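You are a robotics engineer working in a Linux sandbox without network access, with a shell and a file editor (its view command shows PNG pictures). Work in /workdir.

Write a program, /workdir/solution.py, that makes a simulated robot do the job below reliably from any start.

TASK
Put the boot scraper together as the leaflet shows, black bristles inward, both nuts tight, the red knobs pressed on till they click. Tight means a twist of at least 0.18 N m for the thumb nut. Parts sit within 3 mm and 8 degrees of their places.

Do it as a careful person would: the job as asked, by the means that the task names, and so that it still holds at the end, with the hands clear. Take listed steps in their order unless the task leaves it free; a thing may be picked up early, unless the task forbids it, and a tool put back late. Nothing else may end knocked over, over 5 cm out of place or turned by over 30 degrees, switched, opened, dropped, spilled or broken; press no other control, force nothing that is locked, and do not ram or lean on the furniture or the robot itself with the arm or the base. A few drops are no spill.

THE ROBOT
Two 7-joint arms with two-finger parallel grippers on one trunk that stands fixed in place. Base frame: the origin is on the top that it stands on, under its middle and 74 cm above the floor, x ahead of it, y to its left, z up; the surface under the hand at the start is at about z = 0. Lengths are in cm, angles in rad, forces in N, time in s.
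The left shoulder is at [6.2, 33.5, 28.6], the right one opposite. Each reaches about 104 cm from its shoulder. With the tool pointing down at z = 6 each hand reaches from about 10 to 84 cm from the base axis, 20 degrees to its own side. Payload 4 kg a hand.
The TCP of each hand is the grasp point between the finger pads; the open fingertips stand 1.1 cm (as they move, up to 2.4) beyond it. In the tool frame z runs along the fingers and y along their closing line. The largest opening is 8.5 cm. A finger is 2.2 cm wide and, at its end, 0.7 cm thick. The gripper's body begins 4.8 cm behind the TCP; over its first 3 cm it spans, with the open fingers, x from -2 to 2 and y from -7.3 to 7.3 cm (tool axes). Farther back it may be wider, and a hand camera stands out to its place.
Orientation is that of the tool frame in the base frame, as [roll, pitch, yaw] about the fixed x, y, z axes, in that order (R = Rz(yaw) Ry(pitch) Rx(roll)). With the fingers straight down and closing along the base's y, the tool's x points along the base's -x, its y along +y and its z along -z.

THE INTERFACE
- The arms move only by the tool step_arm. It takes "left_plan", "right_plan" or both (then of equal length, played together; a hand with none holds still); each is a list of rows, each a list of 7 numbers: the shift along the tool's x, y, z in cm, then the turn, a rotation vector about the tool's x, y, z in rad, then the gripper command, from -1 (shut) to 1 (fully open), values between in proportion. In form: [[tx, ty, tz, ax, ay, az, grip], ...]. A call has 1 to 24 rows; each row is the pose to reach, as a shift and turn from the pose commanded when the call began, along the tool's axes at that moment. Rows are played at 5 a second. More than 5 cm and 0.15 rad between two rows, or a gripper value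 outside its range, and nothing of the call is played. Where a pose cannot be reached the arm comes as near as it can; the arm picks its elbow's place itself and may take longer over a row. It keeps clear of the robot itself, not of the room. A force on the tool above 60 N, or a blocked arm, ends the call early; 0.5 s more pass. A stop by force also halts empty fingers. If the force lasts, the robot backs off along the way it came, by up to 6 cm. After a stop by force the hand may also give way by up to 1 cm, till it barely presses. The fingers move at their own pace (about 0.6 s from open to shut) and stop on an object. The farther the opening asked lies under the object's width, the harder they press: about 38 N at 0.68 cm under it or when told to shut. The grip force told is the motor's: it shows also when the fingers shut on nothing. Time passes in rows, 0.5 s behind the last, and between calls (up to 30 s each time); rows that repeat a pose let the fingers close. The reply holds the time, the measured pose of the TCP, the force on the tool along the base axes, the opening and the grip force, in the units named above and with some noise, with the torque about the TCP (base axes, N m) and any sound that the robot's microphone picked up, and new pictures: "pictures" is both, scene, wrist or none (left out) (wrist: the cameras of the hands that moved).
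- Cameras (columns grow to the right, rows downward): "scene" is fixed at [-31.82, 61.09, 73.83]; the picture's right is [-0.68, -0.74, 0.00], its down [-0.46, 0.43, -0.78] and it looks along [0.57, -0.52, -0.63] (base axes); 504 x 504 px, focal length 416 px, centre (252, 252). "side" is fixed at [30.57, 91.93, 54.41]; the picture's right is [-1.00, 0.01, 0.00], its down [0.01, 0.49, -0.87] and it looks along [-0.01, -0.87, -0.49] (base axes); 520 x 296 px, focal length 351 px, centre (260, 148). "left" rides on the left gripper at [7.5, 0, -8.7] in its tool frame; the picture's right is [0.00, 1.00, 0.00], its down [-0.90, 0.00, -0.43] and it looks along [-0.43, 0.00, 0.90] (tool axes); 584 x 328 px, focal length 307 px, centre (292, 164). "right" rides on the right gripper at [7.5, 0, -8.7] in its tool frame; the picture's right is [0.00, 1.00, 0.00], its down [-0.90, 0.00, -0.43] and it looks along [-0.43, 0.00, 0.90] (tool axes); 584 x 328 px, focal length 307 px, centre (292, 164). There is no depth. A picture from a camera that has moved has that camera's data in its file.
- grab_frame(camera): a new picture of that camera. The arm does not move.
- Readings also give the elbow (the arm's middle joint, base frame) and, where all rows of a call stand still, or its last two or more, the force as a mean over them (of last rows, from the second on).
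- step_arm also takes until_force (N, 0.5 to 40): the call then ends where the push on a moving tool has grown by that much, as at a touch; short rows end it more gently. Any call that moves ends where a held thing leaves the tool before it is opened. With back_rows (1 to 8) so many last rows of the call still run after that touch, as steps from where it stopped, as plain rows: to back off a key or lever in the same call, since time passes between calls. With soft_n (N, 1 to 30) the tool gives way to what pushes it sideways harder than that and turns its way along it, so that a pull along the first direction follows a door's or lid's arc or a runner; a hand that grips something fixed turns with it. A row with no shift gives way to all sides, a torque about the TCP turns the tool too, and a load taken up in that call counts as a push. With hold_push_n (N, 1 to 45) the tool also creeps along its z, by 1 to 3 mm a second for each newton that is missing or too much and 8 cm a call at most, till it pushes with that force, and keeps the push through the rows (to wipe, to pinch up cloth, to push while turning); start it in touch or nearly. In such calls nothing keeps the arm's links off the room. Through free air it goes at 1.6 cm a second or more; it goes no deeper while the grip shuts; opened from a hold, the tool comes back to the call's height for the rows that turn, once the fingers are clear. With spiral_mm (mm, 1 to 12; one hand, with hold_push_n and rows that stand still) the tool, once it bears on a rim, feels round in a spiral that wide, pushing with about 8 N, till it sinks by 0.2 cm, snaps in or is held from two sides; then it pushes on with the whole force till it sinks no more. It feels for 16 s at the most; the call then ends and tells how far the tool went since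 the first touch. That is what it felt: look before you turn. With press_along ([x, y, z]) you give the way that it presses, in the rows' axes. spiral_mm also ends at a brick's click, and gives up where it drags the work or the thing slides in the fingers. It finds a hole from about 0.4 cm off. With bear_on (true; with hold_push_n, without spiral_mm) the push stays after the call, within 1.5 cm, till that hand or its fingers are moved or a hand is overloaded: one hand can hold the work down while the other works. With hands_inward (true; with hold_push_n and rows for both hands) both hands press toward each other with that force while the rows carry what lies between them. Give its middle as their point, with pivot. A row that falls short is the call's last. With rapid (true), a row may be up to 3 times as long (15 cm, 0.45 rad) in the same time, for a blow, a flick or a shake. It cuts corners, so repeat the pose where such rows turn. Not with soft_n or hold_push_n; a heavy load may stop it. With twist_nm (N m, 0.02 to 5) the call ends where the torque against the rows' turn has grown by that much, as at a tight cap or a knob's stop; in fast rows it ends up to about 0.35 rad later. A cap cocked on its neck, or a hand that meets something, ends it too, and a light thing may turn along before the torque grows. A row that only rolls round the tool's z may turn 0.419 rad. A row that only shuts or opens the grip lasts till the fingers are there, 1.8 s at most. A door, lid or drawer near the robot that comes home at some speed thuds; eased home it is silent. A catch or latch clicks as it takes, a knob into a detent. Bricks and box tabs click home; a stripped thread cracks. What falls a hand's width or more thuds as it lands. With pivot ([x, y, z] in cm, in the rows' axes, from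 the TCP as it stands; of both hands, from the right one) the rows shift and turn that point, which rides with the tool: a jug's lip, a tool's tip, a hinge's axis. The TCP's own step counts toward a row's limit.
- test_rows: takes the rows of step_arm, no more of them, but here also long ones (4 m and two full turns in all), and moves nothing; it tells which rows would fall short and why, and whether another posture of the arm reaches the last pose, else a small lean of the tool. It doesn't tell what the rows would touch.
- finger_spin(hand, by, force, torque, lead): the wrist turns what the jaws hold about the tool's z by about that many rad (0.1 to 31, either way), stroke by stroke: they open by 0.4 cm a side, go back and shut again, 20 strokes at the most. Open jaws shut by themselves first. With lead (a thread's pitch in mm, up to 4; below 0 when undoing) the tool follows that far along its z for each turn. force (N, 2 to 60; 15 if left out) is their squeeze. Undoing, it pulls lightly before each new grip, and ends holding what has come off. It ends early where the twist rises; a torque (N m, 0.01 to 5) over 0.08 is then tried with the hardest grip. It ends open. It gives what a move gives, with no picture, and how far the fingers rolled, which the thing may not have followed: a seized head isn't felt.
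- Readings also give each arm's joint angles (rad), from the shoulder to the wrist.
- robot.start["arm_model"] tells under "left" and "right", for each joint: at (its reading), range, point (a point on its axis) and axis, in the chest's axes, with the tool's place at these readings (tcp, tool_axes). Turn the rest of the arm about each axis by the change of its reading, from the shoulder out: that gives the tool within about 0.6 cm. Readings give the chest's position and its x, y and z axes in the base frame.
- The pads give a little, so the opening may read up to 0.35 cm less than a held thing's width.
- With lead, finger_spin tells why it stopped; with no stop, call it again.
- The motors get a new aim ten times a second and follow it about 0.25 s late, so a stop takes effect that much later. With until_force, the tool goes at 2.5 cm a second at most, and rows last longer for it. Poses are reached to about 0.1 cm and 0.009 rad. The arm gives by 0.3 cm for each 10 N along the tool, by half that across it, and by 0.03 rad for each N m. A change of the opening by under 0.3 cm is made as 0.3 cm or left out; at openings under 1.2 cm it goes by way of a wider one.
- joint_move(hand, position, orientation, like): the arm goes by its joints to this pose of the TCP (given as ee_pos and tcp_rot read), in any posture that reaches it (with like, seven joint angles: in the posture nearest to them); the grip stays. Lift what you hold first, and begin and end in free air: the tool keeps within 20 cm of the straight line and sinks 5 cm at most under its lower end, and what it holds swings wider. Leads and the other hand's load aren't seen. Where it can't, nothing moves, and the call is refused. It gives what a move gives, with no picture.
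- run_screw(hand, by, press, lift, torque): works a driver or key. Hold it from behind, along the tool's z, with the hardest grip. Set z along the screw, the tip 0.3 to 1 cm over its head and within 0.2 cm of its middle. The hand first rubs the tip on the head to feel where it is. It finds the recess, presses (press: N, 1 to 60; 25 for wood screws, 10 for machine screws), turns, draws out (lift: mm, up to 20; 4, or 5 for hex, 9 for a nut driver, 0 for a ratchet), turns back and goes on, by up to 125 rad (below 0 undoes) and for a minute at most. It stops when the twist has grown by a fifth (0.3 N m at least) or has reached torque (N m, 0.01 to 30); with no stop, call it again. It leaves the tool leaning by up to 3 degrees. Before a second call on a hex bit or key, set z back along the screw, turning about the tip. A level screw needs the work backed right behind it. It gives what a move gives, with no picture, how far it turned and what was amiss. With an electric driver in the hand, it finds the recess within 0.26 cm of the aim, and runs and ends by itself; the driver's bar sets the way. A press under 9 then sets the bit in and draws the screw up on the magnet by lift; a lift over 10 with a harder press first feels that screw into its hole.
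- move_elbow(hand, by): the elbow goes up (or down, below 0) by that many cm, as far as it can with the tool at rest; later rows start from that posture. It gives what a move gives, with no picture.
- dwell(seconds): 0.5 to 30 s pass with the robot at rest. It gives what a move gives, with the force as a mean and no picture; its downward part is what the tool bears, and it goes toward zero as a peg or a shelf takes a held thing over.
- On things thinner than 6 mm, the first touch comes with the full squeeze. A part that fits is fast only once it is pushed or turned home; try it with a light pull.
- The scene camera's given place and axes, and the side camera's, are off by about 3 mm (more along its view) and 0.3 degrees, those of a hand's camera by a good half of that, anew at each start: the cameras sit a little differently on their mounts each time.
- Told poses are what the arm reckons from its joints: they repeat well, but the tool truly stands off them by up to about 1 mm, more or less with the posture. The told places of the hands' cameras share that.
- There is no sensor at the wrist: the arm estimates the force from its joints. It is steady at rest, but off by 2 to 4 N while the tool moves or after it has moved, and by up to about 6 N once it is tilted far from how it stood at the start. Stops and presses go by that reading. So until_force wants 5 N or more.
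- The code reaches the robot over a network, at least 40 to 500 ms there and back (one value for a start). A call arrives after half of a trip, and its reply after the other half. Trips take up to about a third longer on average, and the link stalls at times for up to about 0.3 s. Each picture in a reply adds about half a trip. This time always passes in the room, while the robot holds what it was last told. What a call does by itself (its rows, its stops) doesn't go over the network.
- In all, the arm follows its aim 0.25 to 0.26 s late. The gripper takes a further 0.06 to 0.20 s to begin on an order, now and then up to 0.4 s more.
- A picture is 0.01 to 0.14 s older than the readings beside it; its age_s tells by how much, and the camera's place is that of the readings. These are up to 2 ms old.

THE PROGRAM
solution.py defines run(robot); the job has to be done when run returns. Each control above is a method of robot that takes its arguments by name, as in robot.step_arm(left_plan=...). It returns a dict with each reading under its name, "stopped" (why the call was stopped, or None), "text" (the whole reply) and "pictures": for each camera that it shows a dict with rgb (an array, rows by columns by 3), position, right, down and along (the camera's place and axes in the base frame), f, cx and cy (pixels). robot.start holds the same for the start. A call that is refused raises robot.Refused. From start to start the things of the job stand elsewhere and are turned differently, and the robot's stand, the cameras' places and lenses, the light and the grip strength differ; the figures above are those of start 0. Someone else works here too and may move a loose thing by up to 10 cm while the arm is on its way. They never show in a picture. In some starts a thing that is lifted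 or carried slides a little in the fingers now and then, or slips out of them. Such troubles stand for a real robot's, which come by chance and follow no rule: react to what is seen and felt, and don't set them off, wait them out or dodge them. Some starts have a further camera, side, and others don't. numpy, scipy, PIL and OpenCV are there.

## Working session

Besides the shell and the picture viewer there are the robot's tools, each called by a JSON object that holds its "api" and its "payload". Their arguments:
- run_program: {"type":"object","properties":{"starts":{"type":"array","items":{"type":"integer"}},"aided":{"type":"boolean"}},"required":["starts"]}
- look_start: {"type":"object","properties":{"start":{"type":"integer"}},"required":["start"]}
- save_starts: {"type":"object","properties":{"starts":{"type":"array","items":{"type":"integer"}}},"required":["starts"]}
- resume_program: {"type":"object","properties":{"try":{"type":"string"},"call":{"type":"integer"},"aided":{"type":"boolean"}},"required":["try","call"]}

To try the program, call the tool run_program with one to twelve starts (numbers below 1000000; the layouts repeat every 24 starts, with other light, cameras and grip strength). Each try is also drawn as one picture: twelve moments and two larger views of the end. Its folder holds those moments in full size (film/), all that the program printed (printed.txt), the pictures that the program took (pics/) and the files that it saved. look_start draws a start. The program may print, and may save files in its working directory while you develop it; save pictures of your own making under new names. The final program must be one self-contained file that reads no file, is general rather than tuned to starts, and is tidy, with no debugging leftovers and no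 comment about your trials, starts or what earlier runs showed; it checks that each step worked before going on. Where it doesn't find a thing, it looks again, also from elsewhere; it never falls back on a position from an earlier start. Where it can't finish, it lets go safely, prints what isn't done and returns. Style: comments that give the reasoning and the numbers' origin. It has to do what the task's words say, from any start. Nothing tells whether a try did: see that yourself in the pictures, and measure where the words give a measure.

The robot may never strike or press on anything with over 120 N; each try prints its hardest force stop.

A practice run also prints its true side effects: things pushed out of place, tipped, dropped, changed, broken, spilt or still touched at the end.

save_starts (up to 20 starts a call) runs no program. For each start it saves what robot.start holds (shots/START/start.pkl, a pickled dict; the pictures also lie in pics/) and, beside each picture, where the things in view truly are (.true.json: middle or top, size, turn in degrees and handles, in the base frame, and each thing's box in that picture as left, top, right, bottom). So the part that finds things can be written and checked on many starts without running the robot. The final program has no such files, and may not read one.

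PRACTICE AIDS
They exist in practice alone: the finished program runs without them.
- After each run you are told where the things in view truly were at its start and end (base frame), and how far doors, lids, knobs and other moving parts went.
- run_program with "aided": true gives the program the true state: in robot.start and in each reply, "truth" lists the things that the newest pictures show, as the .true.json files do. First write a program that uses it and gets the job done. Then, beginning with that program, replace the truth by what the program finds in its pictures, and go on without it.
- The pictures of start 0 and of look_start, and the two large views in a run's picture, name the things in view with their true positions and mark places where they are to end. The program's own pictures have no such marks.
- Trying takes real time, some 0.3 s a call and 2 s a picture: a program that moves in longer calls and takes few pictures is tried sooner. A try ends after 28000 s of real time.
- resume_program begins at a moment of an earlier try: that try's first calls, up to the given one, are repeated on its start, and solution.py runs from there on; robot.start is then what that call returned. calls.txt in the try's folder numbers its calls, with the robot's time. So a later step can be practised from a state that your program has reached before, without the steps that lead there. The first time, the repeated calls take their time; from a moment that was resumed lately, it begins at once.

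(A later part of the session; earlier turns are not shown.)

```bash
cd /workdir; ls -la dev dev/src; cat dev/build.sh; cat dev/src/00_head.py dev/src/10_poses.py dev/src/20_shapes.py
```

```text
dev:
total 92
drwxr-xr-x 3 agent agent 4096 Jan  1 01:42 .
drwxr-xr-x 8 agent agent 4096 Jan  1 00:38 ..
-rwxr-xr-x 1 agent agent  145 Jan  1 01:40 build.sh
-rw-r--r-- 1 agent agent 4286 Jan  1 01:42 d1.py
-rw-r--r-- 1 agent agent 5459 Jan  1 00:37 dimfit.py
-rw-r--r-- 1 agent agent  816 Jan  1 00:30 e1.py
-rw-r--r-- 1 agent agent 1273 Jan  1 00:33 e2.py
-rw-r--r-- 1 agent agent  965 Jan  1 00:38 e3.py
-rw-r--r-- 1 agent agent 1013 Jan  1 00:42 e4.py
-rw-r--r-- 1 agent agent 2677 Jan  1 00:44 e5.py
-rw-r--r-- 1 agent agent 1205 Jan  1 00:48 e6.py
-rw-r--r-- 1 agent agent 1627 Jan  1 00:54 e7.py
-rw-r--r-- 1 agent agent 2683 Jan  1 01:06 e8.py
-rw-r--r-- 1 agent agent 1471 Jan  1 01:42 fake.py
-rw-r--r-- 1 agent agent 2149 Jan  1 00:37 fit_base.py
-rw-r--r-- 1 agent agent 2087 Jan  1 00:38 fit_parts.py
-rw-r--r-- 1 agent agent 3397 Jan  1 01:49 lib.py
drwxr-xr-x 2 agent agent 4096 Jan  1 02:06 src
-rw-r--r-- 1 agent agent 1807 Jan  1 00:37 viz.py
-rw-r--r-- 1 agent agent 4960 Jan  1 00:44 xlib.py

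dev/src:
total 100
drwxr-xr-x 2 agent agent  4096 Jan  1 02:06 .
drwxr-xr-x 3 agent agent  4096 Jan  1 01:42 ..
-rw-r--r-- 1 agent agent   729 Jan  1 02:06 00_head.py
-rw-r--r-- 1 agent agent  2438 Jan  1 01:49 10_poses.py
-rw-r--r-- 1 agent agent  8279 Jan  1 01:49 20_shapes.py
-rw-r--r-- 1 agent agent  5686 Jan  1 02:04 30_models.py
-rw-r--r-- 1 agent agent 13591 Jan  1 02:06 40_arms.py
-rw-r--r-- 1 agent agent 16797 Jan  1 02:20 50_vision.py
-rw-r--r-- 1 agent agent  8288 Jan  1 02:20 60_parts.py
-rw-r--r-- 1 agent agent 12520 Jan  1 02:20 70_scene.py
#!/bin/bash
cd /workdir; cat dev/src/*.py "$@" > solution.py; python3 -c "import ast;ast.parse(open('solution.py').read())" && wc -l solution.py
"""Puts the boot scraper together as its leaflet shows.

Order: three sole brushes, two clamp bars, two thumb nuts, two lower and two
upper side brushes, two red knobs.

Every thing is a model of boxes and cylinders. The same models are matched to
the hand cameras' pictures, to find the things, and tested against the arms, to
plan grasps and paths. Each part is looked at before it is taken, in the hand,
and on its seat. A part that lies badly is first put down the right way up.

Lengths are in cm, forces in N, angles in rad; a pose is a 4 x 4 matrix.
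"""
import contextlib
import functools
import heapq
import itertools

import cv2
import numpy as np
from scipy import ndimage
from scipy.spatial.transform import Rotation


# ------------------------------------------------------------------ poses

DEG = np.pi / 180
X, Y, Z = np.eye(3)
SIGNS = (1, -1)


def turn(axis, angle=1.0):
    """Rotation by angle * |axis|; an array of angles gives an array of poses."""
    vector = np.asarray(angle, float)[..., None] * np.asarray(axis, float)
    pose = np.tile(np.eye(4), vector.shape[:-1] + (1, 1))
    matrix = Rotation.from_rotvec(vector.reshape(-1, 3)).as_matrix()
    pose[..., :3, :3] = matrix.reshape(vector.shape[:-1] + (3, 3))
    return pose


def shift(x, y, z):
    pose = np.eye(4)
    pose[:3, 3] = x, y, z
    return pose


def frame(z_axis, x_hint, origin):
    """The pose with this z axis whose x axis is nearest to the hint."""
    z_axis = unit(z_axis)
    y_axis = np.cross(z_axis, x_hint)
    if np.linalg.norm(y_axis) < 1e-6:
        y_axis = np.cross(z_axis, np.roll(x_hint, 1))
    y_axis = unit(y_axis)
    pose = shift(*origin)
    pose[:3, :3] = np.column_stack([np.cross(y_axis, z_axis), y_axis, z_axis])
    return pose


def inverse(pose):
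    return np.linalg.inv(pose)


def apply(pose, points):
    """Points (n x 3) or one point, moved by one pose or by each of several."""
    points = np.asarray(points, float)
    origin = pose[..., :3, 3] if points.ndim == 1 else pose[..., None, :3, 3]
    return points @ np.swapaxes(pose[..., :3, :3], -1, -2) + origin


def unit(vectors):
    vectors = np.asarray(vectors, float)
    return vectors / (np.linalg.norm(vectors, axis=-1, keepdims=True) + 1e-12)


def length(vectors):
    return np.linalg.norm(vectors, axis=-1)


def angle_between(a, b):
    return np.arccos(np.clip(np.sum(unit(a) * unit(b), axis=-1), -1, 1))


def rotation_vector(pose):
    return Rotation.from_matrix(pose[..., :3, :3]).as_rotvec()


def twisted(pose, twist, centre):
    """The pose turned by twist[3:] about a point, then shifted by twist[:3]."""
    return shift(*(centre + twist[:3])) @ turn(twist[3:]) @ shift(*-centre) @ pose


def twist_between(start, end, centre):
    """The twist about this point that takes one pose to the other."""
    motion = end @ inverse(start)
    return np.r_[apply(motion, centre) - centre, rotation_vector(motion)]


def circle(count):
    return np.arange(count) * 2 * np.pi / count


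def spaced(low, high, step):
    """From low to high, both included, at most a step apart."""
    return np.linspace(low, high, int(np.ceil(abs(high - low) / step - 1e-9)) + 1)


# ----------------------------------------------------------------- shapes

PAINTS = (OTHER, ROBOT, TABLE, PLANK, WOOD, GREEN, RED, BRASS, STEEL, BLACK, BROWN,
          HOLE) = range(12)


class Shape:
    """A union of painted solids: boxes, and cylinders along their own z."""

    def __init__(self, poses=(), halves=(), rounds=(), paints=()):
        self.poses = np.reshape(poses, (-1, 4, 4))
        self.halves = np.reshape(halves, (-1, 3))
        self.rounds = np.array(rounds, bool)
        self.paints = np.array(paints, int)

    def _fields(self):
        return self.poses, self.halves, self.rounds, self.paints

    def __len__(self):
        return len(self.paints)

    def __getitem__(self, which):
        return Shape(*(field[which] for field in self._fields()))

    def __add__(self, other):
        return Shape(*map(np.concatenate, zip(self._fields(), other._fields())))

    def at(self, pose):
        return Shape(pose @ self.poses, self.halves, self.rounds, self.paints)

    def bounds(self):
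        """The lower and upper corner of each solid's upright bounding box."""
        extent = np.einsum('kij,kj->ki', np.abs(self.poses[:, :3, :3]), self.halves)
        return self.poses[:, :3, 3] - extent, self.poses[:, :3, 3] + extent

    def near(self, points, reach):
        """The solids that may lie within this reach of the points."""
        points = np.reshape(points, (-1, 3))
        low, high = self.bounds()
        return self[np.all((low < points.max(0) + reach) & (high > points.min(0) - reach), 1)]

    def _local(self, points):
        return (points - self.poses[:, None, :3, 3]) @ self.poses[:, :3, :3]

    def distances(self, points):
        """Signed distance of each point (columns) from each solid (rows)."""
        local = self._local(points)
        out = np.abs(local) - self.halves[:, None]
        radial = length(local[self.rounds, :, :2]) - self.halves[self.rounds, :1]
        out[self.rounds, :, 0], out[self.rounds, :, 1] = radial, -np.inf
        return length(np.maximum(out, 0)) + np.minimum(out.max(-1), 0)

    def clearance(self, points, radii=0.0, enough=3.0):
        """The least gap between the shape and these balls, capped at `enough`."""
        solids = self.near(points, enough + np.max(radii))
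        if not len(solids):
            return enough
        gaps = solids.distances(points.reshape(-1, 3)).min(0).reshape(points.shape[:-1])
        return min(enough, float(np.min(gaps - radii)))

    def spans(self, origin, rays):
        """Where each ray (columns) enters and leaves each solid (rows); inf for a miss."""
        start = self._local(origin[None])
        along = rays @ self.poses[:, :3, :3]
        along = np.where(np.abs(along) < 1e-9, 1e-9, along)
        middle, half = -start / along, self.halves[:, None] / np.abs(along)
        enter, leave = (middle - half).max(-1), (middle + half).min(-1)
        k = self.rounds
        square = np.sum(along[k, :, :2] ** 2, -1)
        nearest = -np.sum(start[k, :, :2] * along[k, :, :2], -1) / square
        chord = nearest ** 2 - (np.sum(start[k, :, :2] ** 2, -1) - self.halves[k, :1] ** 2) / square
        chord = np.sign(chord) * np.sqrt(np.abs(chord))
        enter[k], leave[k] = np.maximum(enter[k], nearest - chord), np.minimum(leave[k], nearest + chord)
        miss = (leave < enter) | (leave < 0)
        return np.where(miss, np.inf, enter), np.where(miss, np.inf, leave)

    def cast(self, origin, rays):
        """Depth and paint of what each ray meets first; inf and OTHER for nothing."""
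        if not len(self):
            return np.full(len(rays), np.inf), np.full(len(rays), OTHER)
        enter = self.spans(origin, rays)[0]
        depth = enter.min(0)
        return depth, np.where(np.isfinite(depth), self.paints[enter.argmin(0)], OTHER)

    def corners(self):
        """The eight corners of each solid's own box."""
        return apply(self.poses, self.halves[:, None] * list(itertools.product(SIGNS, repeat=3)))

    def paint_at(self, points):
        """The paint of the last solid that holds each point; OTHER outside the shape."""
        inside = self.distances(points)[::-1] < 0
        return np.where(inside.any(0), self.paints[::-1][inside.argmax(0)], OTHER)

    def edges(self, step):
        """Samples on the edges that can show: point, direction, length and solid."""
        rows = []
        for k, (half, is_round) in enumerate(zip(self.halves, self.rounds)):
            if is_round:
                count = max(10, int(2 * np.pi * half[0] / step))
                for out, sign in itertools.product(apply(turn(Z, circle(count)), X), SIGNS):
                    rows.append((k, out * half[0] + sign * half[2] * Z, out, Z, 2 * np.pi * half[0] / count))
                continue
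            for along, a, b in ((X, Y, Z), (Y, Z, X), (Z, X, Y)):
                count = max(2, int(2 * (half @ along) / step))
                for t, s1, s2 in itertools.product((np.arange(count) + 0.5) / count * 2 - 1, SIGNS, SIGNS):
                    rows.append((k, half * (t * along + s1 * a + s2 * b), a, b, 2 * (half @ along) / count))
        solid, points, a, b, sizes = map(np.array, zip(*rows))
        points, a, b = (np.einsum('nij,nj->ni', self.poses[solid, :3, :3], v) for v in (points, a, b))
        points += self.poses[solid, :3, 3]
        # Where faces of one paint run on into each other, the four quadrants round
        # the line are alike in pairs, and no edge shows.
        p, q, r, s = (self.paint_at(points + 0.02 * (s1 * a + s2 * b)) for s1 in SIGNS for s2 in SIGNS)
        shows = ~((p == q) & (r == s) | (p == r) & (q == s)) & (np.min([p, q, r, s], 0) == OTHER)
        return points[shows], np.cross(a, b)[shows], sizes[shows], solid[shows]

    def flanks(self, eye, step):
        """Like edges(), for the lines where the cylinders' sides turn away from an eye."""
        rows = [(np.zeros((0, 3)), np.zeros((0, 3)), np.zeros(0), np.zeros(0, int))]
        for k in np.flatnonzero(self.rounds & (self.paints != HOLE)):
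            pose, (radius, _, half) = self.poses[k], self.halves[k]
            x, y, _ = (eye - pose[:3, 3]) @ pose[:3, :3]
            if np.hypot(x, y) > 1.5 * radius:
                count = max(2, int(2 * half / step))
                angles = np.arctan2(y, x) + np.repeat(SIGNS, count) * np.arccos(radius / np.hypot(x, y))
                heights = np.tile((np.arange(count) + 0.5) / count * 2 - 1, 2) * half
                points = apply(pose, np.c_[radius * np.cos(angles), radius * np.sin(angles), heights])
                rows.append((points, np.tile(pose[:3, 2], (2 * count, 1)),
                             np.full(2 * count, 2 * half / count), np.full(2 * count, k)))
        return tuple(map(np.concatenate, zip(*rows)))

    def surface(self, step):
        """Points on the solids' surfaces, at most a step apart."""
        clouds = []
        for pose, half, is_round in zip(self.poses, self.halves, self.rounds):
            if is_round:
                around = turn(Z, circle(max(8, int(2 * np.pi * half[0] / step) + 1)))
                ring = apply(around, X * half[0])
                points = [ring + z * Z for z in spaced(-half[2], half[2], step)]
                points += [ring[::2] / 2 + z * Z for z in (-half[2], half[2])]
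                points = np.concatenate(points)
            else:
                points = np.array(list(itertools.product(*(spaced(-h, h, step) for h in half))))
                points = points[np.any(np.abs(points) > half - 1e-6, 1)]
            clouds.append(apply(pose, points))
        return np.concatenate(clouds)


def box(paint, *spans):
    """A box from three spans (from, to); a single number h stands for (-h, h)."""
    spans = np.array([(-s, s) if np.isscalar(s) else s for s in spans], float)
    return Shape(shift(*spans.mean(1)), np.ptp(spans, axis=1) / 2, [False], [paint])


def rod(paint, radius, start, end):
    start, end = np.array(start, float), np.array(end, float)
    return Shape(frame(end - start, X, (start + end) / 2),
                 [radius, radius, length(end - start) / 2], [True], [paint])


def peg(paint, radius, x, y, bottom, top):
    return rod(paint, radius, (x, y, bottom), (x, y, top))


def union(shapes):
    return sum(shapes, Shape())
```

```bash
cd /workdir; cat dev/src/30_models.py dev/src/40_arms.py
```

```text
# ----------------------------------------------------------------- models
# All sizes were measured in close pictures from the hand cameras.

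# The scraper's frame: origin on the table under the plate's middle, x along the
# sole brushes and toward the leaflet, y along the line of the two posts.
BOARD_X, BOARD_Y, BOARD_TOP = 17.0, 44.0, 1.2
PLATE_X, PLATE_Y, PLATE_TOP = 10.4, 14.4, 2.4
LEDGE_TOP, STUD_X, STUD_TOP, PIN_Y = 3.4, 8.4, 5.2, 5.5
SOLE_PITCH = 5.0
POST_Y, PEDESTAL_TOP, POST_TOP, TIP_TOP = 12.2, 7.4, 14.3, 15.4


def scraper_base():
    solids = [box(GREEN, PLATE_X, PLATE_Y, (BOARD_TOP, PLATE_TOP))]
    for s in SIGNS:
        solids += [box(GREEN, (s * 7.55, s * 9.27), 7.0, (PLATE_TOP, LEDGE_TOP)),
                   peg(STEEL, 0.3, s * STUD_X, 0, LEDGE_TOP, STUD_TOP),
                   box(GREEN, 1.08, 1.08, (PLATE_TOP, PEDESTAL_TOP)).at(shift(0, s * POST_Y, 0)),
                   box(GREEN, 0.59, 0.59, (PEDESTAL_TOP, POST_TOP)).at(shift(0, s * POST_Y, 0)),
                   peg(STEEL, 0.37, 0, s * POST_Y, POST_TOP, TIP_TOP)]
        for t in SIGNS:
            solids.append(peg(STEEL, 0.29, s * STUD_X, t * PIN_Y, LEDGE_TOP, 4.1))
            solids += [box(GREEN, (s * 4.5, s * 5.9), (y + t * 1.66, y + t * 2.0), (PLATE_TOP, 3.05))
                       for y in (-SOLE_PITCH, 0, SOLE_PITCH)]
    return union(solids)


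BASE = scraper_base()
# The board bears two pairs of rails for the bars and two pegs for the nuts.
BOARD = union([box(PLANK, BOARD_X, BOARD_Y, (-1, BOARD_TOP))]
              + [box(WOOD, x, (y - 0.36, y + 0.36), (BOARD_TOP, 2.0))
                 for x in ((3.4, 7.9), (9.5, 14.0)) for y in (23.5, 30.5)]
              + [peg(WOOD, radius, -12.5, y, BOARD_TOP, top)
                 for radius, top in ((0.6, 1.5), (0.2, 2.4)) for y in (-21, -27)])
WALL_X = 38.0
TABLE_TOP = box(TABLE, (-60, WALL_X), 90, (-4, 0))
# Keep-out zones of the work station: the leaflet, an A-frame 42 wide whose front
# rises 26.5 over 14.5 from the board's edge; the wall behind it; and the laundry
# basket, 13 high, beyond the board's left end.
LEAFLET = (box(OTHER, (0, 30.4), 21.2, (-3, 0)).at(shift(17.4, 0, 0) @ turn(Y, -61 * DEG))
           + box(OTHER, (31.5, WALL_X), 21.2, (0, 26.5)))
STATION = (LEAFLET + box(OTHER, (WALL_X, WALL_X + 20), 150, (-4, 150))
           + box(OTHER, (-18, 13), (45, 64), (0, 13)))

# Each part's long axis is its x, and z is up when it sits on the scraper.
SOLE_SHAPE = (box(WOOD, 7.43, 1.58, (0, 0.95)) + box(WOOD, 6.17, 1.58, (0.95, 1.9))
              + box(BROWN, 5.7, 1.28, (1.9, 4.36)))
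BAR_SHAPE = (box(STEEL, 7.0, (-1.0, 1.9), (0, 0.29))
             + union(box(STEEL, (s * 2.82, s * 7.0), (1.56, 1.9), (0.29, 3.0)) for s in SIGNS)
             + union(peg(HOLE, 0.33, x, 0, -0.005, 0.295) for x in (-PIN_Y, 0, PIN_Y)))
NUT_SHAPE = (peg(BRASS, 1.31, 0, 0, 0.58, 1.6) + peg(BRASS, 0.75, 0, 0, 0, 0.58)
             + peg(HOLE, 0.3, 0, 0, -0.005, 1.605))
SIDE_SHAPE = (box(WOOD, 5.49, 1.3, 1.68) + box(BLACK, 5.1, (1.3, 3.85), 1.3)
              + box(HOLE, 0.65, 0.65, 1.685))
KNOB_SHAPE = (peg(RED, 1.28, 0, 0, 0, 1.76) + peg(RED, 0.87, 0, 0, 1.76, 2.09)
              + peg(HOLE, 0.42, 0, 0, -0.005, 1.1))

# The robot's own fixed parts, in its base frame: the mast with its foot and
# bracket, and the two arms' columns.
MAST = (peg(ROBOT, 4.7, 0, 0, 0, 5) + peg(ROBOT, 3.8, 0, 0, 5, 9)
        + box(ROBOT, (-12, 8.2), 2.7, (8.5, 12)) + rod(ROBOT, 1.8, (0, 0, 10), (-20, 0, 90)))
SHOULDERS = {'left': np.array([6.0, 33.0, 28.58]), 'right': np.array([6.0, -33.0, 28.58])}
COLUMNS = union(peg(ROBOT, 4.7, x, y, 0, 22) + peg(ROBOT, 6.0, x, y, 22, z + 4.6)
                for x, y, z in SHOULDERS.values())

# The gripper, in the tool frame.
OPEN, PAD_LENGTH, PAD_HALF = 8.5, 3.75, 1.1
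CAMERA = frame((-0.43, 0, 0.903), Y, (7.51, 0, -8.675))
WRIST_BODY = (peg(ROBOT, 3.9, 0, 0, -26, -10) + box(ROBOT, (-5.5, -3), 1.7, (-12, -8.2))
              + box(ROBOT, (3.7, 9.8), 1.8, (-12.5, -8.2))
              + box(ROBOT, (3.7, 8), 4.5, (-16.5, -13.5)))


def fingertip(gap):
    """How far the tips stand beyond the TCP: each finger swings on a 5.7 cm link."""
    return 1.08 + 0.95 * (np.sqrt(5.715 ** 2 - (gap / 2 - 0.49) ** 2) - 4.3)


def fingers(gap):
    """The palm and, for each side, pad, finger, knuckle, inner and outer link."""
    def link(half_width, start, end):
        start, end = np.r_[0, start], np.r_[0, end]
        return box(ROBOT, half_width, 0.65, (0, length(end - start))).at(frame(end - start, X, start))

    tip, y = fingertip(gap), gap / 2
    solids = [box(ROBOT, 2.0, 3.8, (-10, -6.5)), box(ROBOT, 1.5, 2.0, (-6.5, -4.8))]
    for s in SIGNS:
        solids += [box(ROBOT, PAD_HALF, (s * y, s * (y + 0.7)), (tip - PAD_LENGTH, tip)),
                   box(ROBOT, 0.8, (s * (y + 0.7), s * (y + 1.35)), (tip - 4.5, tip - 0.6)),
                   box(ROBOT, 1.4, (s * y, s * (y + 2.9)), (tip - 5.6, tip - 4.45)),
                   link(1.8, (s * (y + 0.7), tip - 4.7), (s * 1.3, -8.5)),
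                   link(1.5, (s * (y + 2.4), tip - 4.9), (s * (5.75 + 0.09 * gap), -6.9 - 0.3 * gap))]
    return union(solids)


@functools.lru_cache(None)
def gripper_balls(gap):
    """Points and radii that stand for the gripper in clearance tests.

    They lie densely on the fingertips, which work among thin pins. Elsewhere
    they are sparse and have a radius to make up for it.
    """
    shape = fingers(gap)
    at_tip = shape.poses[:, 2, 3] > fingertip(gap) - 3
    clouds = shape[at_tip].surface(0.75), shape[~at_tip].surface(1.6), WRIST_BODY.surface(3.0)
    radii = np.repeat([0, 0.1, 0.5], [len(cloud) for cloud in clouds])
    return np.concatenate(clouds), radii


# ------------------------------------------------------------------- arms
# Each arm is a shoulder, an elbow and a wrist joined by straight links. Lengths,
# ranges and the joints' senses are those of the robot's arm model.

UPPER_ARM, FOREARM, HAND = 42.08, 31.43, 30.95
JOINT_LOW = np.array([-3.054, -2.199, -3.054, 0.035, -3.054, -2.042, -3.054])
JOINT_HIGH = np.array([3.054, 2.199, 3.054, 2.531, 3.054, 2.042, 3.054])
JOINT_SENSE = {'left': np.array([-1, 1, 1, 1, 1, 1, 1]), 'right': np.array([1, 1, -1, 1, -1, 1, -1])}
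SWIVELS = np.linspace(-1.2, 1.2, 13)  # the elbow's turn about the shoulder-wrist line; 0 is up
LINK_RADIUS, WRIST_RADIUS = 4.8, 5.5
ROW_SHIFT, ROW_TURN, ROWS = 4.0, 0.13, 24  # a little under the limits of step_arm


class Setback(Exception):
    """A step went wrong, and may be tried again after a new look."""


class NoWay(Setback):
    """No clear path leads there."""


class Slipped(Setback):
    """The held part has left the fingers."""


def forward(side, posture):
    """Elbow, wrist and tool pose for joint angles (one set or several)."""
    q = np.moveaxis(np.asarray(posture) * JOINT_SENSE[side], -1, 0)
    upper = turn(Z, q[0]) @ turn(Y, q[1]) @ turn(Z, q[2])
    fore = upper @ turn(Y, q[3])
    tool = fore @ turn(Z, q[4]) @ turn(Y, q[5]) @ turn(Z, q[6] + np.pi)
    elbow = SHOULDERS[side] + UPPER_ARM * upper[..., :3, 2]
    wrist = elbow + FOREARM * fore[..., :3, 2]
    tool[..., :3, 3] = wrist + HAND * tool[..., :3, 2]
    return elbow, wrist, tool


def ball_joint(matrix):
    """Both sets of z-y-z angles that give these rotations."""
    first = np.arctan2(matrix[..., 1, 2], matrix[..., 0, 2])
    bend = np.arccos(np.clip(matrix[..., 2, 2], -1, 1))
    last = np.arctan2(matrix[..., 2, 1], -matrix[..., 2, 0])
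    return (np.stack([first, bend, last], -1),
            np.stack([first - np.copysign(np.pi, first), -bend, last - np.copysign(np.pi, last)], -1))


def postures(side, tools):
    """For each tool pose, all postures that reach it and how awkward each is.

    Like all costs in planning, the awkwardness is the joint travel in rad that is
    worth avoiding it. It is infinite out of reach. Column k is the same family of
    postures for every pose, so it follows the arm along a short path.
    """
    reach = tools[:, :3, 3] - HAND * tools[:, :3, 2] - SHOULDERS[side]
    span, line = length(reach)[:, None, None], unit(reach)[:, None]
    cosine = (span ** 2 + UPPER_ARM ** 2 - FOREARM ** 2) / (2 * span * UPPER_ARM)
    up = unit(Z - line * line[..., 2:])
    out = np.cos(SWIVELS)[:, None] * up + np.sin(SWIVELS)[:, None] * np.cross(line, up)
    upper = np.minimum(cosine, 1) * line + np.sqrt(np.maximum(1 - cosine ** 2, 0)) * out
    fore = unit(reach[:, None] - UPPER_ARM * upper)
    hinge = np.cross(out, line)
    upper_axes = np.stack([np.cross(hinge, upper), hinge, upper], -1)
    fore_axes = np.stack([np.cross(hinge, fore), hinge, fore], -1)
    wrist_axes = np.swapaxes(fore_axes, -1, -2) @ (tools[:, None, :3, :3] * [-1, -1, 1])
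    bend = angle_between(upper, fore)[..., None]
    q = np.concatenate([np.concatenate([shoulder, bend, wrist], -1)
                        for shoulder in ball_joint(upper_axes) for wrist in ball_joint(wrist_axes)], 1)
    q *= JOINT_SENSE[side]
    room = np.minimum(q - JOINT_LOW, JOINT_HIGH - q)
    cost = (2 * np.tile(SWIVELS, 4) ** 2 + 12 * np.sum(np.maximum(0.45 - room, 0) ** 2, -1)
            + 0.3 * (q[..., 2] ** 2 + q[..., 4] ** 2))
    # The real links have small offsets, so stay 0.07 rad inside the ranges, and keep the elbow bent.
    return q, np.where((room.min(-1) > 0.07) & (q[..., 3] > 0.25), cost, np.inf)


def drawn_in(side, toward, roll):
    """The posture with the upper arm upright, the forearm level and pointing toward
    a place, and the hand hanging 40 cm over the table: above all that stands there."""
    x, y, _ = toward - SHOULDERS[side]
    return np.r_[np.array([np.arctan2(y, x), 0, 0, np.pi / 2, 0, np.pi / 2]) * JOINT_SENSE[side][:6], roll]


def effort(start, end):
    """The cost of a joint move: a fixed part, and the angle of its busiest joint."""
    return 1.0 + np.abs(end - start).max(-1)


def joint_path(start, end):
    """Postures 0.04 rad apart, which is 3 cm at the tool at the most."""
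    return np.linspace(start, end, 3 + int(np.abs(end - start).max() / 0.04))


def along_line(start, end, count):
    """So many poses, evenly from one pose to another, both included."""
    part = np.linspace(0, 1, count)
    poses = start @ turn(rotation_vector(inverse(start) @ end), part)
    poses[:, :3, 3] = start[:3, 3] + part[:, None] * (end - start)[:3, 3]
    return poses


class Arm:
    """One arm: its last readings, its clearances and its moves."""

    def __init__(self, body, side):
        self.body, self.side = body, side
        self.opening = OPEN   # as commanded; `gap` is as measured
        self.load = None      # points on the held part, in the tool frame
        self.mount = np.eye(4)  # the hand camera's true place, seen from its told place
        self.rest = None      # the posture in which it waits for the other arm
        self.read(body.robot.start)

    def read(self, reply):
        self.tool = shift(*reply[self.side + '_ee_pos'])
        self.tool[:3, :3] = Rotation.from_euler('xyz', reply[self.side + '_tcp_rot']).as_matrix()
        self.posture = np.array(reply[self.side + '_joint angles'], float)
        self.force = np.array(reply[self.side + '_ft_force'], float)
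        self.gap = float(np.clip(reply[self.side + '_finger_gap'], 0, OPEN))

    @property
    def other(self):
        return next(arm for arm in self.body.arms if arm is not self)

    @property
    def is_resting(self):
        return np.abs(self.posture - self.rest)[:6].max() < 0.1

    def reluctance(self, place):
        """The cost of using this arm there: it may be far off, and the other must make way."""
        return 0.12 * length(place - SHOULDERS[self.side]) + (0 if self.other.is_resting else 3)

    def shape(self, posture=None):
        """The arm as an obstacle, as it stands or in another posture."""
        elbow, wrist, tool = forward(self.side, self.posture if posture is None else posture)
        if posture is None:
            tool = self.tool
        joints = [SHOULDERS[self.side], elbow, wrist, apply(tool, -26 * Z)]
        links = [rod(ROBOT, WRIST_RADIUS, a - 4 * unit(b - a), b + 4 * unit(b - a))
                 for a, b in zip(joints, joints[1:])]
        return union(links) + (fingers(self.gap) + WRIST_BODY).at(tool)

    def tool_path(self, path):
        """The tool's poses along a path; where it starts here, the model's error is faded out."""
        tools = forward(self.side, path)[2]
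        if np.array_equal(path[0], self.posture):
            tools[:, :3, 3] += np.linspace(1, 0, len(path))[:, None] * (self.tool - tools[0])[:3, 3]
        return tools

    def link_clearance(self, path, obstacles):
        """The least gap between the links and the obstacles, in these postures."""
        elbow, wrist, _ = forward(self.side, path)
        # The first 15 cm of the upper arm are left out: they touch the arm's own column.
        points = ([SHOULDERS[self.side] + t * (elbow - SHOULDERS[self.side]) for t in spaced(0.4, 1, 0.1)]
                  + [elbow + t * (wrist - elbow) for t in spaced(0.15, 1, 0.13)])
        radii = np.r_[np.full(len(points) - 1, LINK_RADIUS), WRIST_RADIUS]
        return obstacles.clearance(np.stack(points, -2), radii)

    def clearance(self, path, obstacles):
        """The least gap of links, gripper and load along a path of postures."""
        points, radii = gripper_balls(round(self.gap, 1))
        if self.load is not None:
            points, radii = np.r_[points, self.load], np.r_[radii, np.zeros(len(self.load))]
        tools = self.tool_path(path)
        gaps = [obstacles.clearance(apply(tools[i:i + 4], points), radii) for i in range(0, len(tools), 4)]
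        return min(self.link_clearance(path, obstacles), *gaps)

    def route(self, goal, obstacles, refused):
        """The quickest clear chain of joint moves to a posture, or None.

        Besides going straight, the arm may rise before it sets off, come down from
        above, or draw itself in as at rest and swing round.
        """
        nodes = [self.posture, goal]
        for end in nodes[:2]:
            raised = np.array([shift(0, 0, rise) for rise in (5, 12, 22, 32)]) @ self.tool_path(end[None])
            for options, costs in zip(*postures(self.side, raised)):
                costs = costs + 3 * effort(end, options)
                if np.isfinite(costs.min()):
                    nodes.append(options[costs.argmin()])
            nodes.append(drawn_in(self.side, forward(self.side, end)[1], end[6]))
        # An end may lie nearer to things than the 1.5 cm kept elsewhere.
        margins = [min(1.5, self.clearance(end[None], obstacles) - 0.2) for end in nodes[:2]]
        margins += [1.5] * (len(nodes) - 2)

        def is_clear(i, j):
            path = joint_path(nodes[i], nodes[j])
            return (not any(np.abs(path - middle).max(1).min() < 0.15 for middle in refused)
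                    and self.clearance(path, obstacles) >= min(margins[i], margins[j]))

        queue, reached = [(0.0, [0])], set()
        while queue:
            cost, chain = heapq.heappop(queue)
            last = chain[-1]
            if last in reached or (last != 0 and not is_clear(chain[-2], last)):
                continue
            if last == 1:
                return [step for i, j in zip(chain, chain[1:]) for step in self.legs(nodes[i], nodes[j])]
            reached.add(last)
            for i in set(range(len(nodes))) - reached:
                heapq.heappush(queue, (cost + effort(nodes[last], nodes[i]), chain + [i]))
        return None

    def legs(self, start, end):
        """A joint move, halved till joint_move takes it as it is: it won't stray
        20 cm from the straight line, nor sink 5 cm under its ends."""
        places = forward(self.side, joint_path(start, end))[2][:, :3, 3]
        stray = length(places[:, None] - np.linspace(places[0], places[-1], 20)).min(1).max()
        if stray < 15 and places[:, 2].min() > places[[0, -1], 2].min() - 3:
            return [end]
        return self.legs(start, (start + end) / 2) + self.legs((start + end) / 2, end)

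    def travel(self, posture, obstacles):
        """Goes to a posture through free air."""
        refused = []
        while len(refused) < 4:
            chain = self.route(posture, obstacles, refused)
            if chain is None:
                break
            try:
                for step in chain:
                    tool = forward(self.side, step)[2]
                    reply = self.body.call(
                        'joint_move', hand=self.side, position=tool[:3, 3].tolist(), like=step.tolist(),
                        orientation=Rotation.from_matrix(tool[:3, :3]).as_euler('xyz').tolist())
                    self.check_load(reply)
                    if reply['stopped']:
                        raise Setback('the arm was stopped on its way: ' + reply['stopped'])
                return
            except self.body.robot.Refused:
                refused.append((self.posture + step) / 2)
        raise NoWay('no clear way for the %s arm' % self.side)

    def check_load(self, reply):
        if self.load is not None and (self.gap < 0.15 or 'left' in (reply['stopped'] or '').split()[2:]):
            raise Slipped('the part slipped from the fingers')

    def rows(self, poses, openings=None):
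        """Rows of step_arm for these tool poses."""
        steps = inverse(self.tool) @ np.array(poses)
        grips = np.broadcast_to(self.opening if openings is None else openings, len(steps))
        return np.c_[steps[:, :3, 3], rotation_vector(steps), grips / OPEN * 2 - 1].tolist()

    def play(self, rows, **options):
        """One call of step_arm; tells why it stopped, if it did."""
        reply = self.body.call('step_arm', **{self.side + '_plan': rows}, **options)
        self.check_load(reply)
        return reply['stopped']

    def line_to(self, goal, step=ROW_SHIFT):
        rows = max(length((goal - self.tool)[:3, 3]) / step,
                   length(rotation_vector(inverse(self.tool) @ goal)) / ROW_TURN)
        return along_line(self.tool, goal, int(rows) + 2)[1:]

    def slide(self, goal, step=ROW_SHIFT, **options):
        """Goes straight to a tool pose; tells why it stopped, if it did."""
        while True:
            poses = self.line_to(goal, step)
            stopped = self.play(self.rows(poses[:ROWS]), **options)
            if stopped or len(poses) <= ROWS:
                return stopped
            if length((poses[ROWS - 1] - self.tool)[:3, 3]) > 2:
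                raise Setback('the %s arm fell short' % self.side)

    def can_slide(self, *goals):
        reply = self.body.robot.test_rows(**{self.side + '_plan': self.rows(goals)})
        return 'fall short' not in reply['text']

    def open_to(self, opening):
        self.opening = float(np.clip(opening, 0, OPEN))
        self.play(self.rows([self.tool] * 2))


class Body:
    """The robot: both arms, kept up to date with every reply."""

    def __init__(self, robot):
        self.robot = robot
        self.reply = robot.start
        self.arms = [Arm(self, side) for side in SHOULDERS]

    def call(self, name, **arguments):
        self.reply = getattr(self.robot, name)(**arguments)
        for arm in self.arms:
            arm.read(self.reply)
        return self.reply
```

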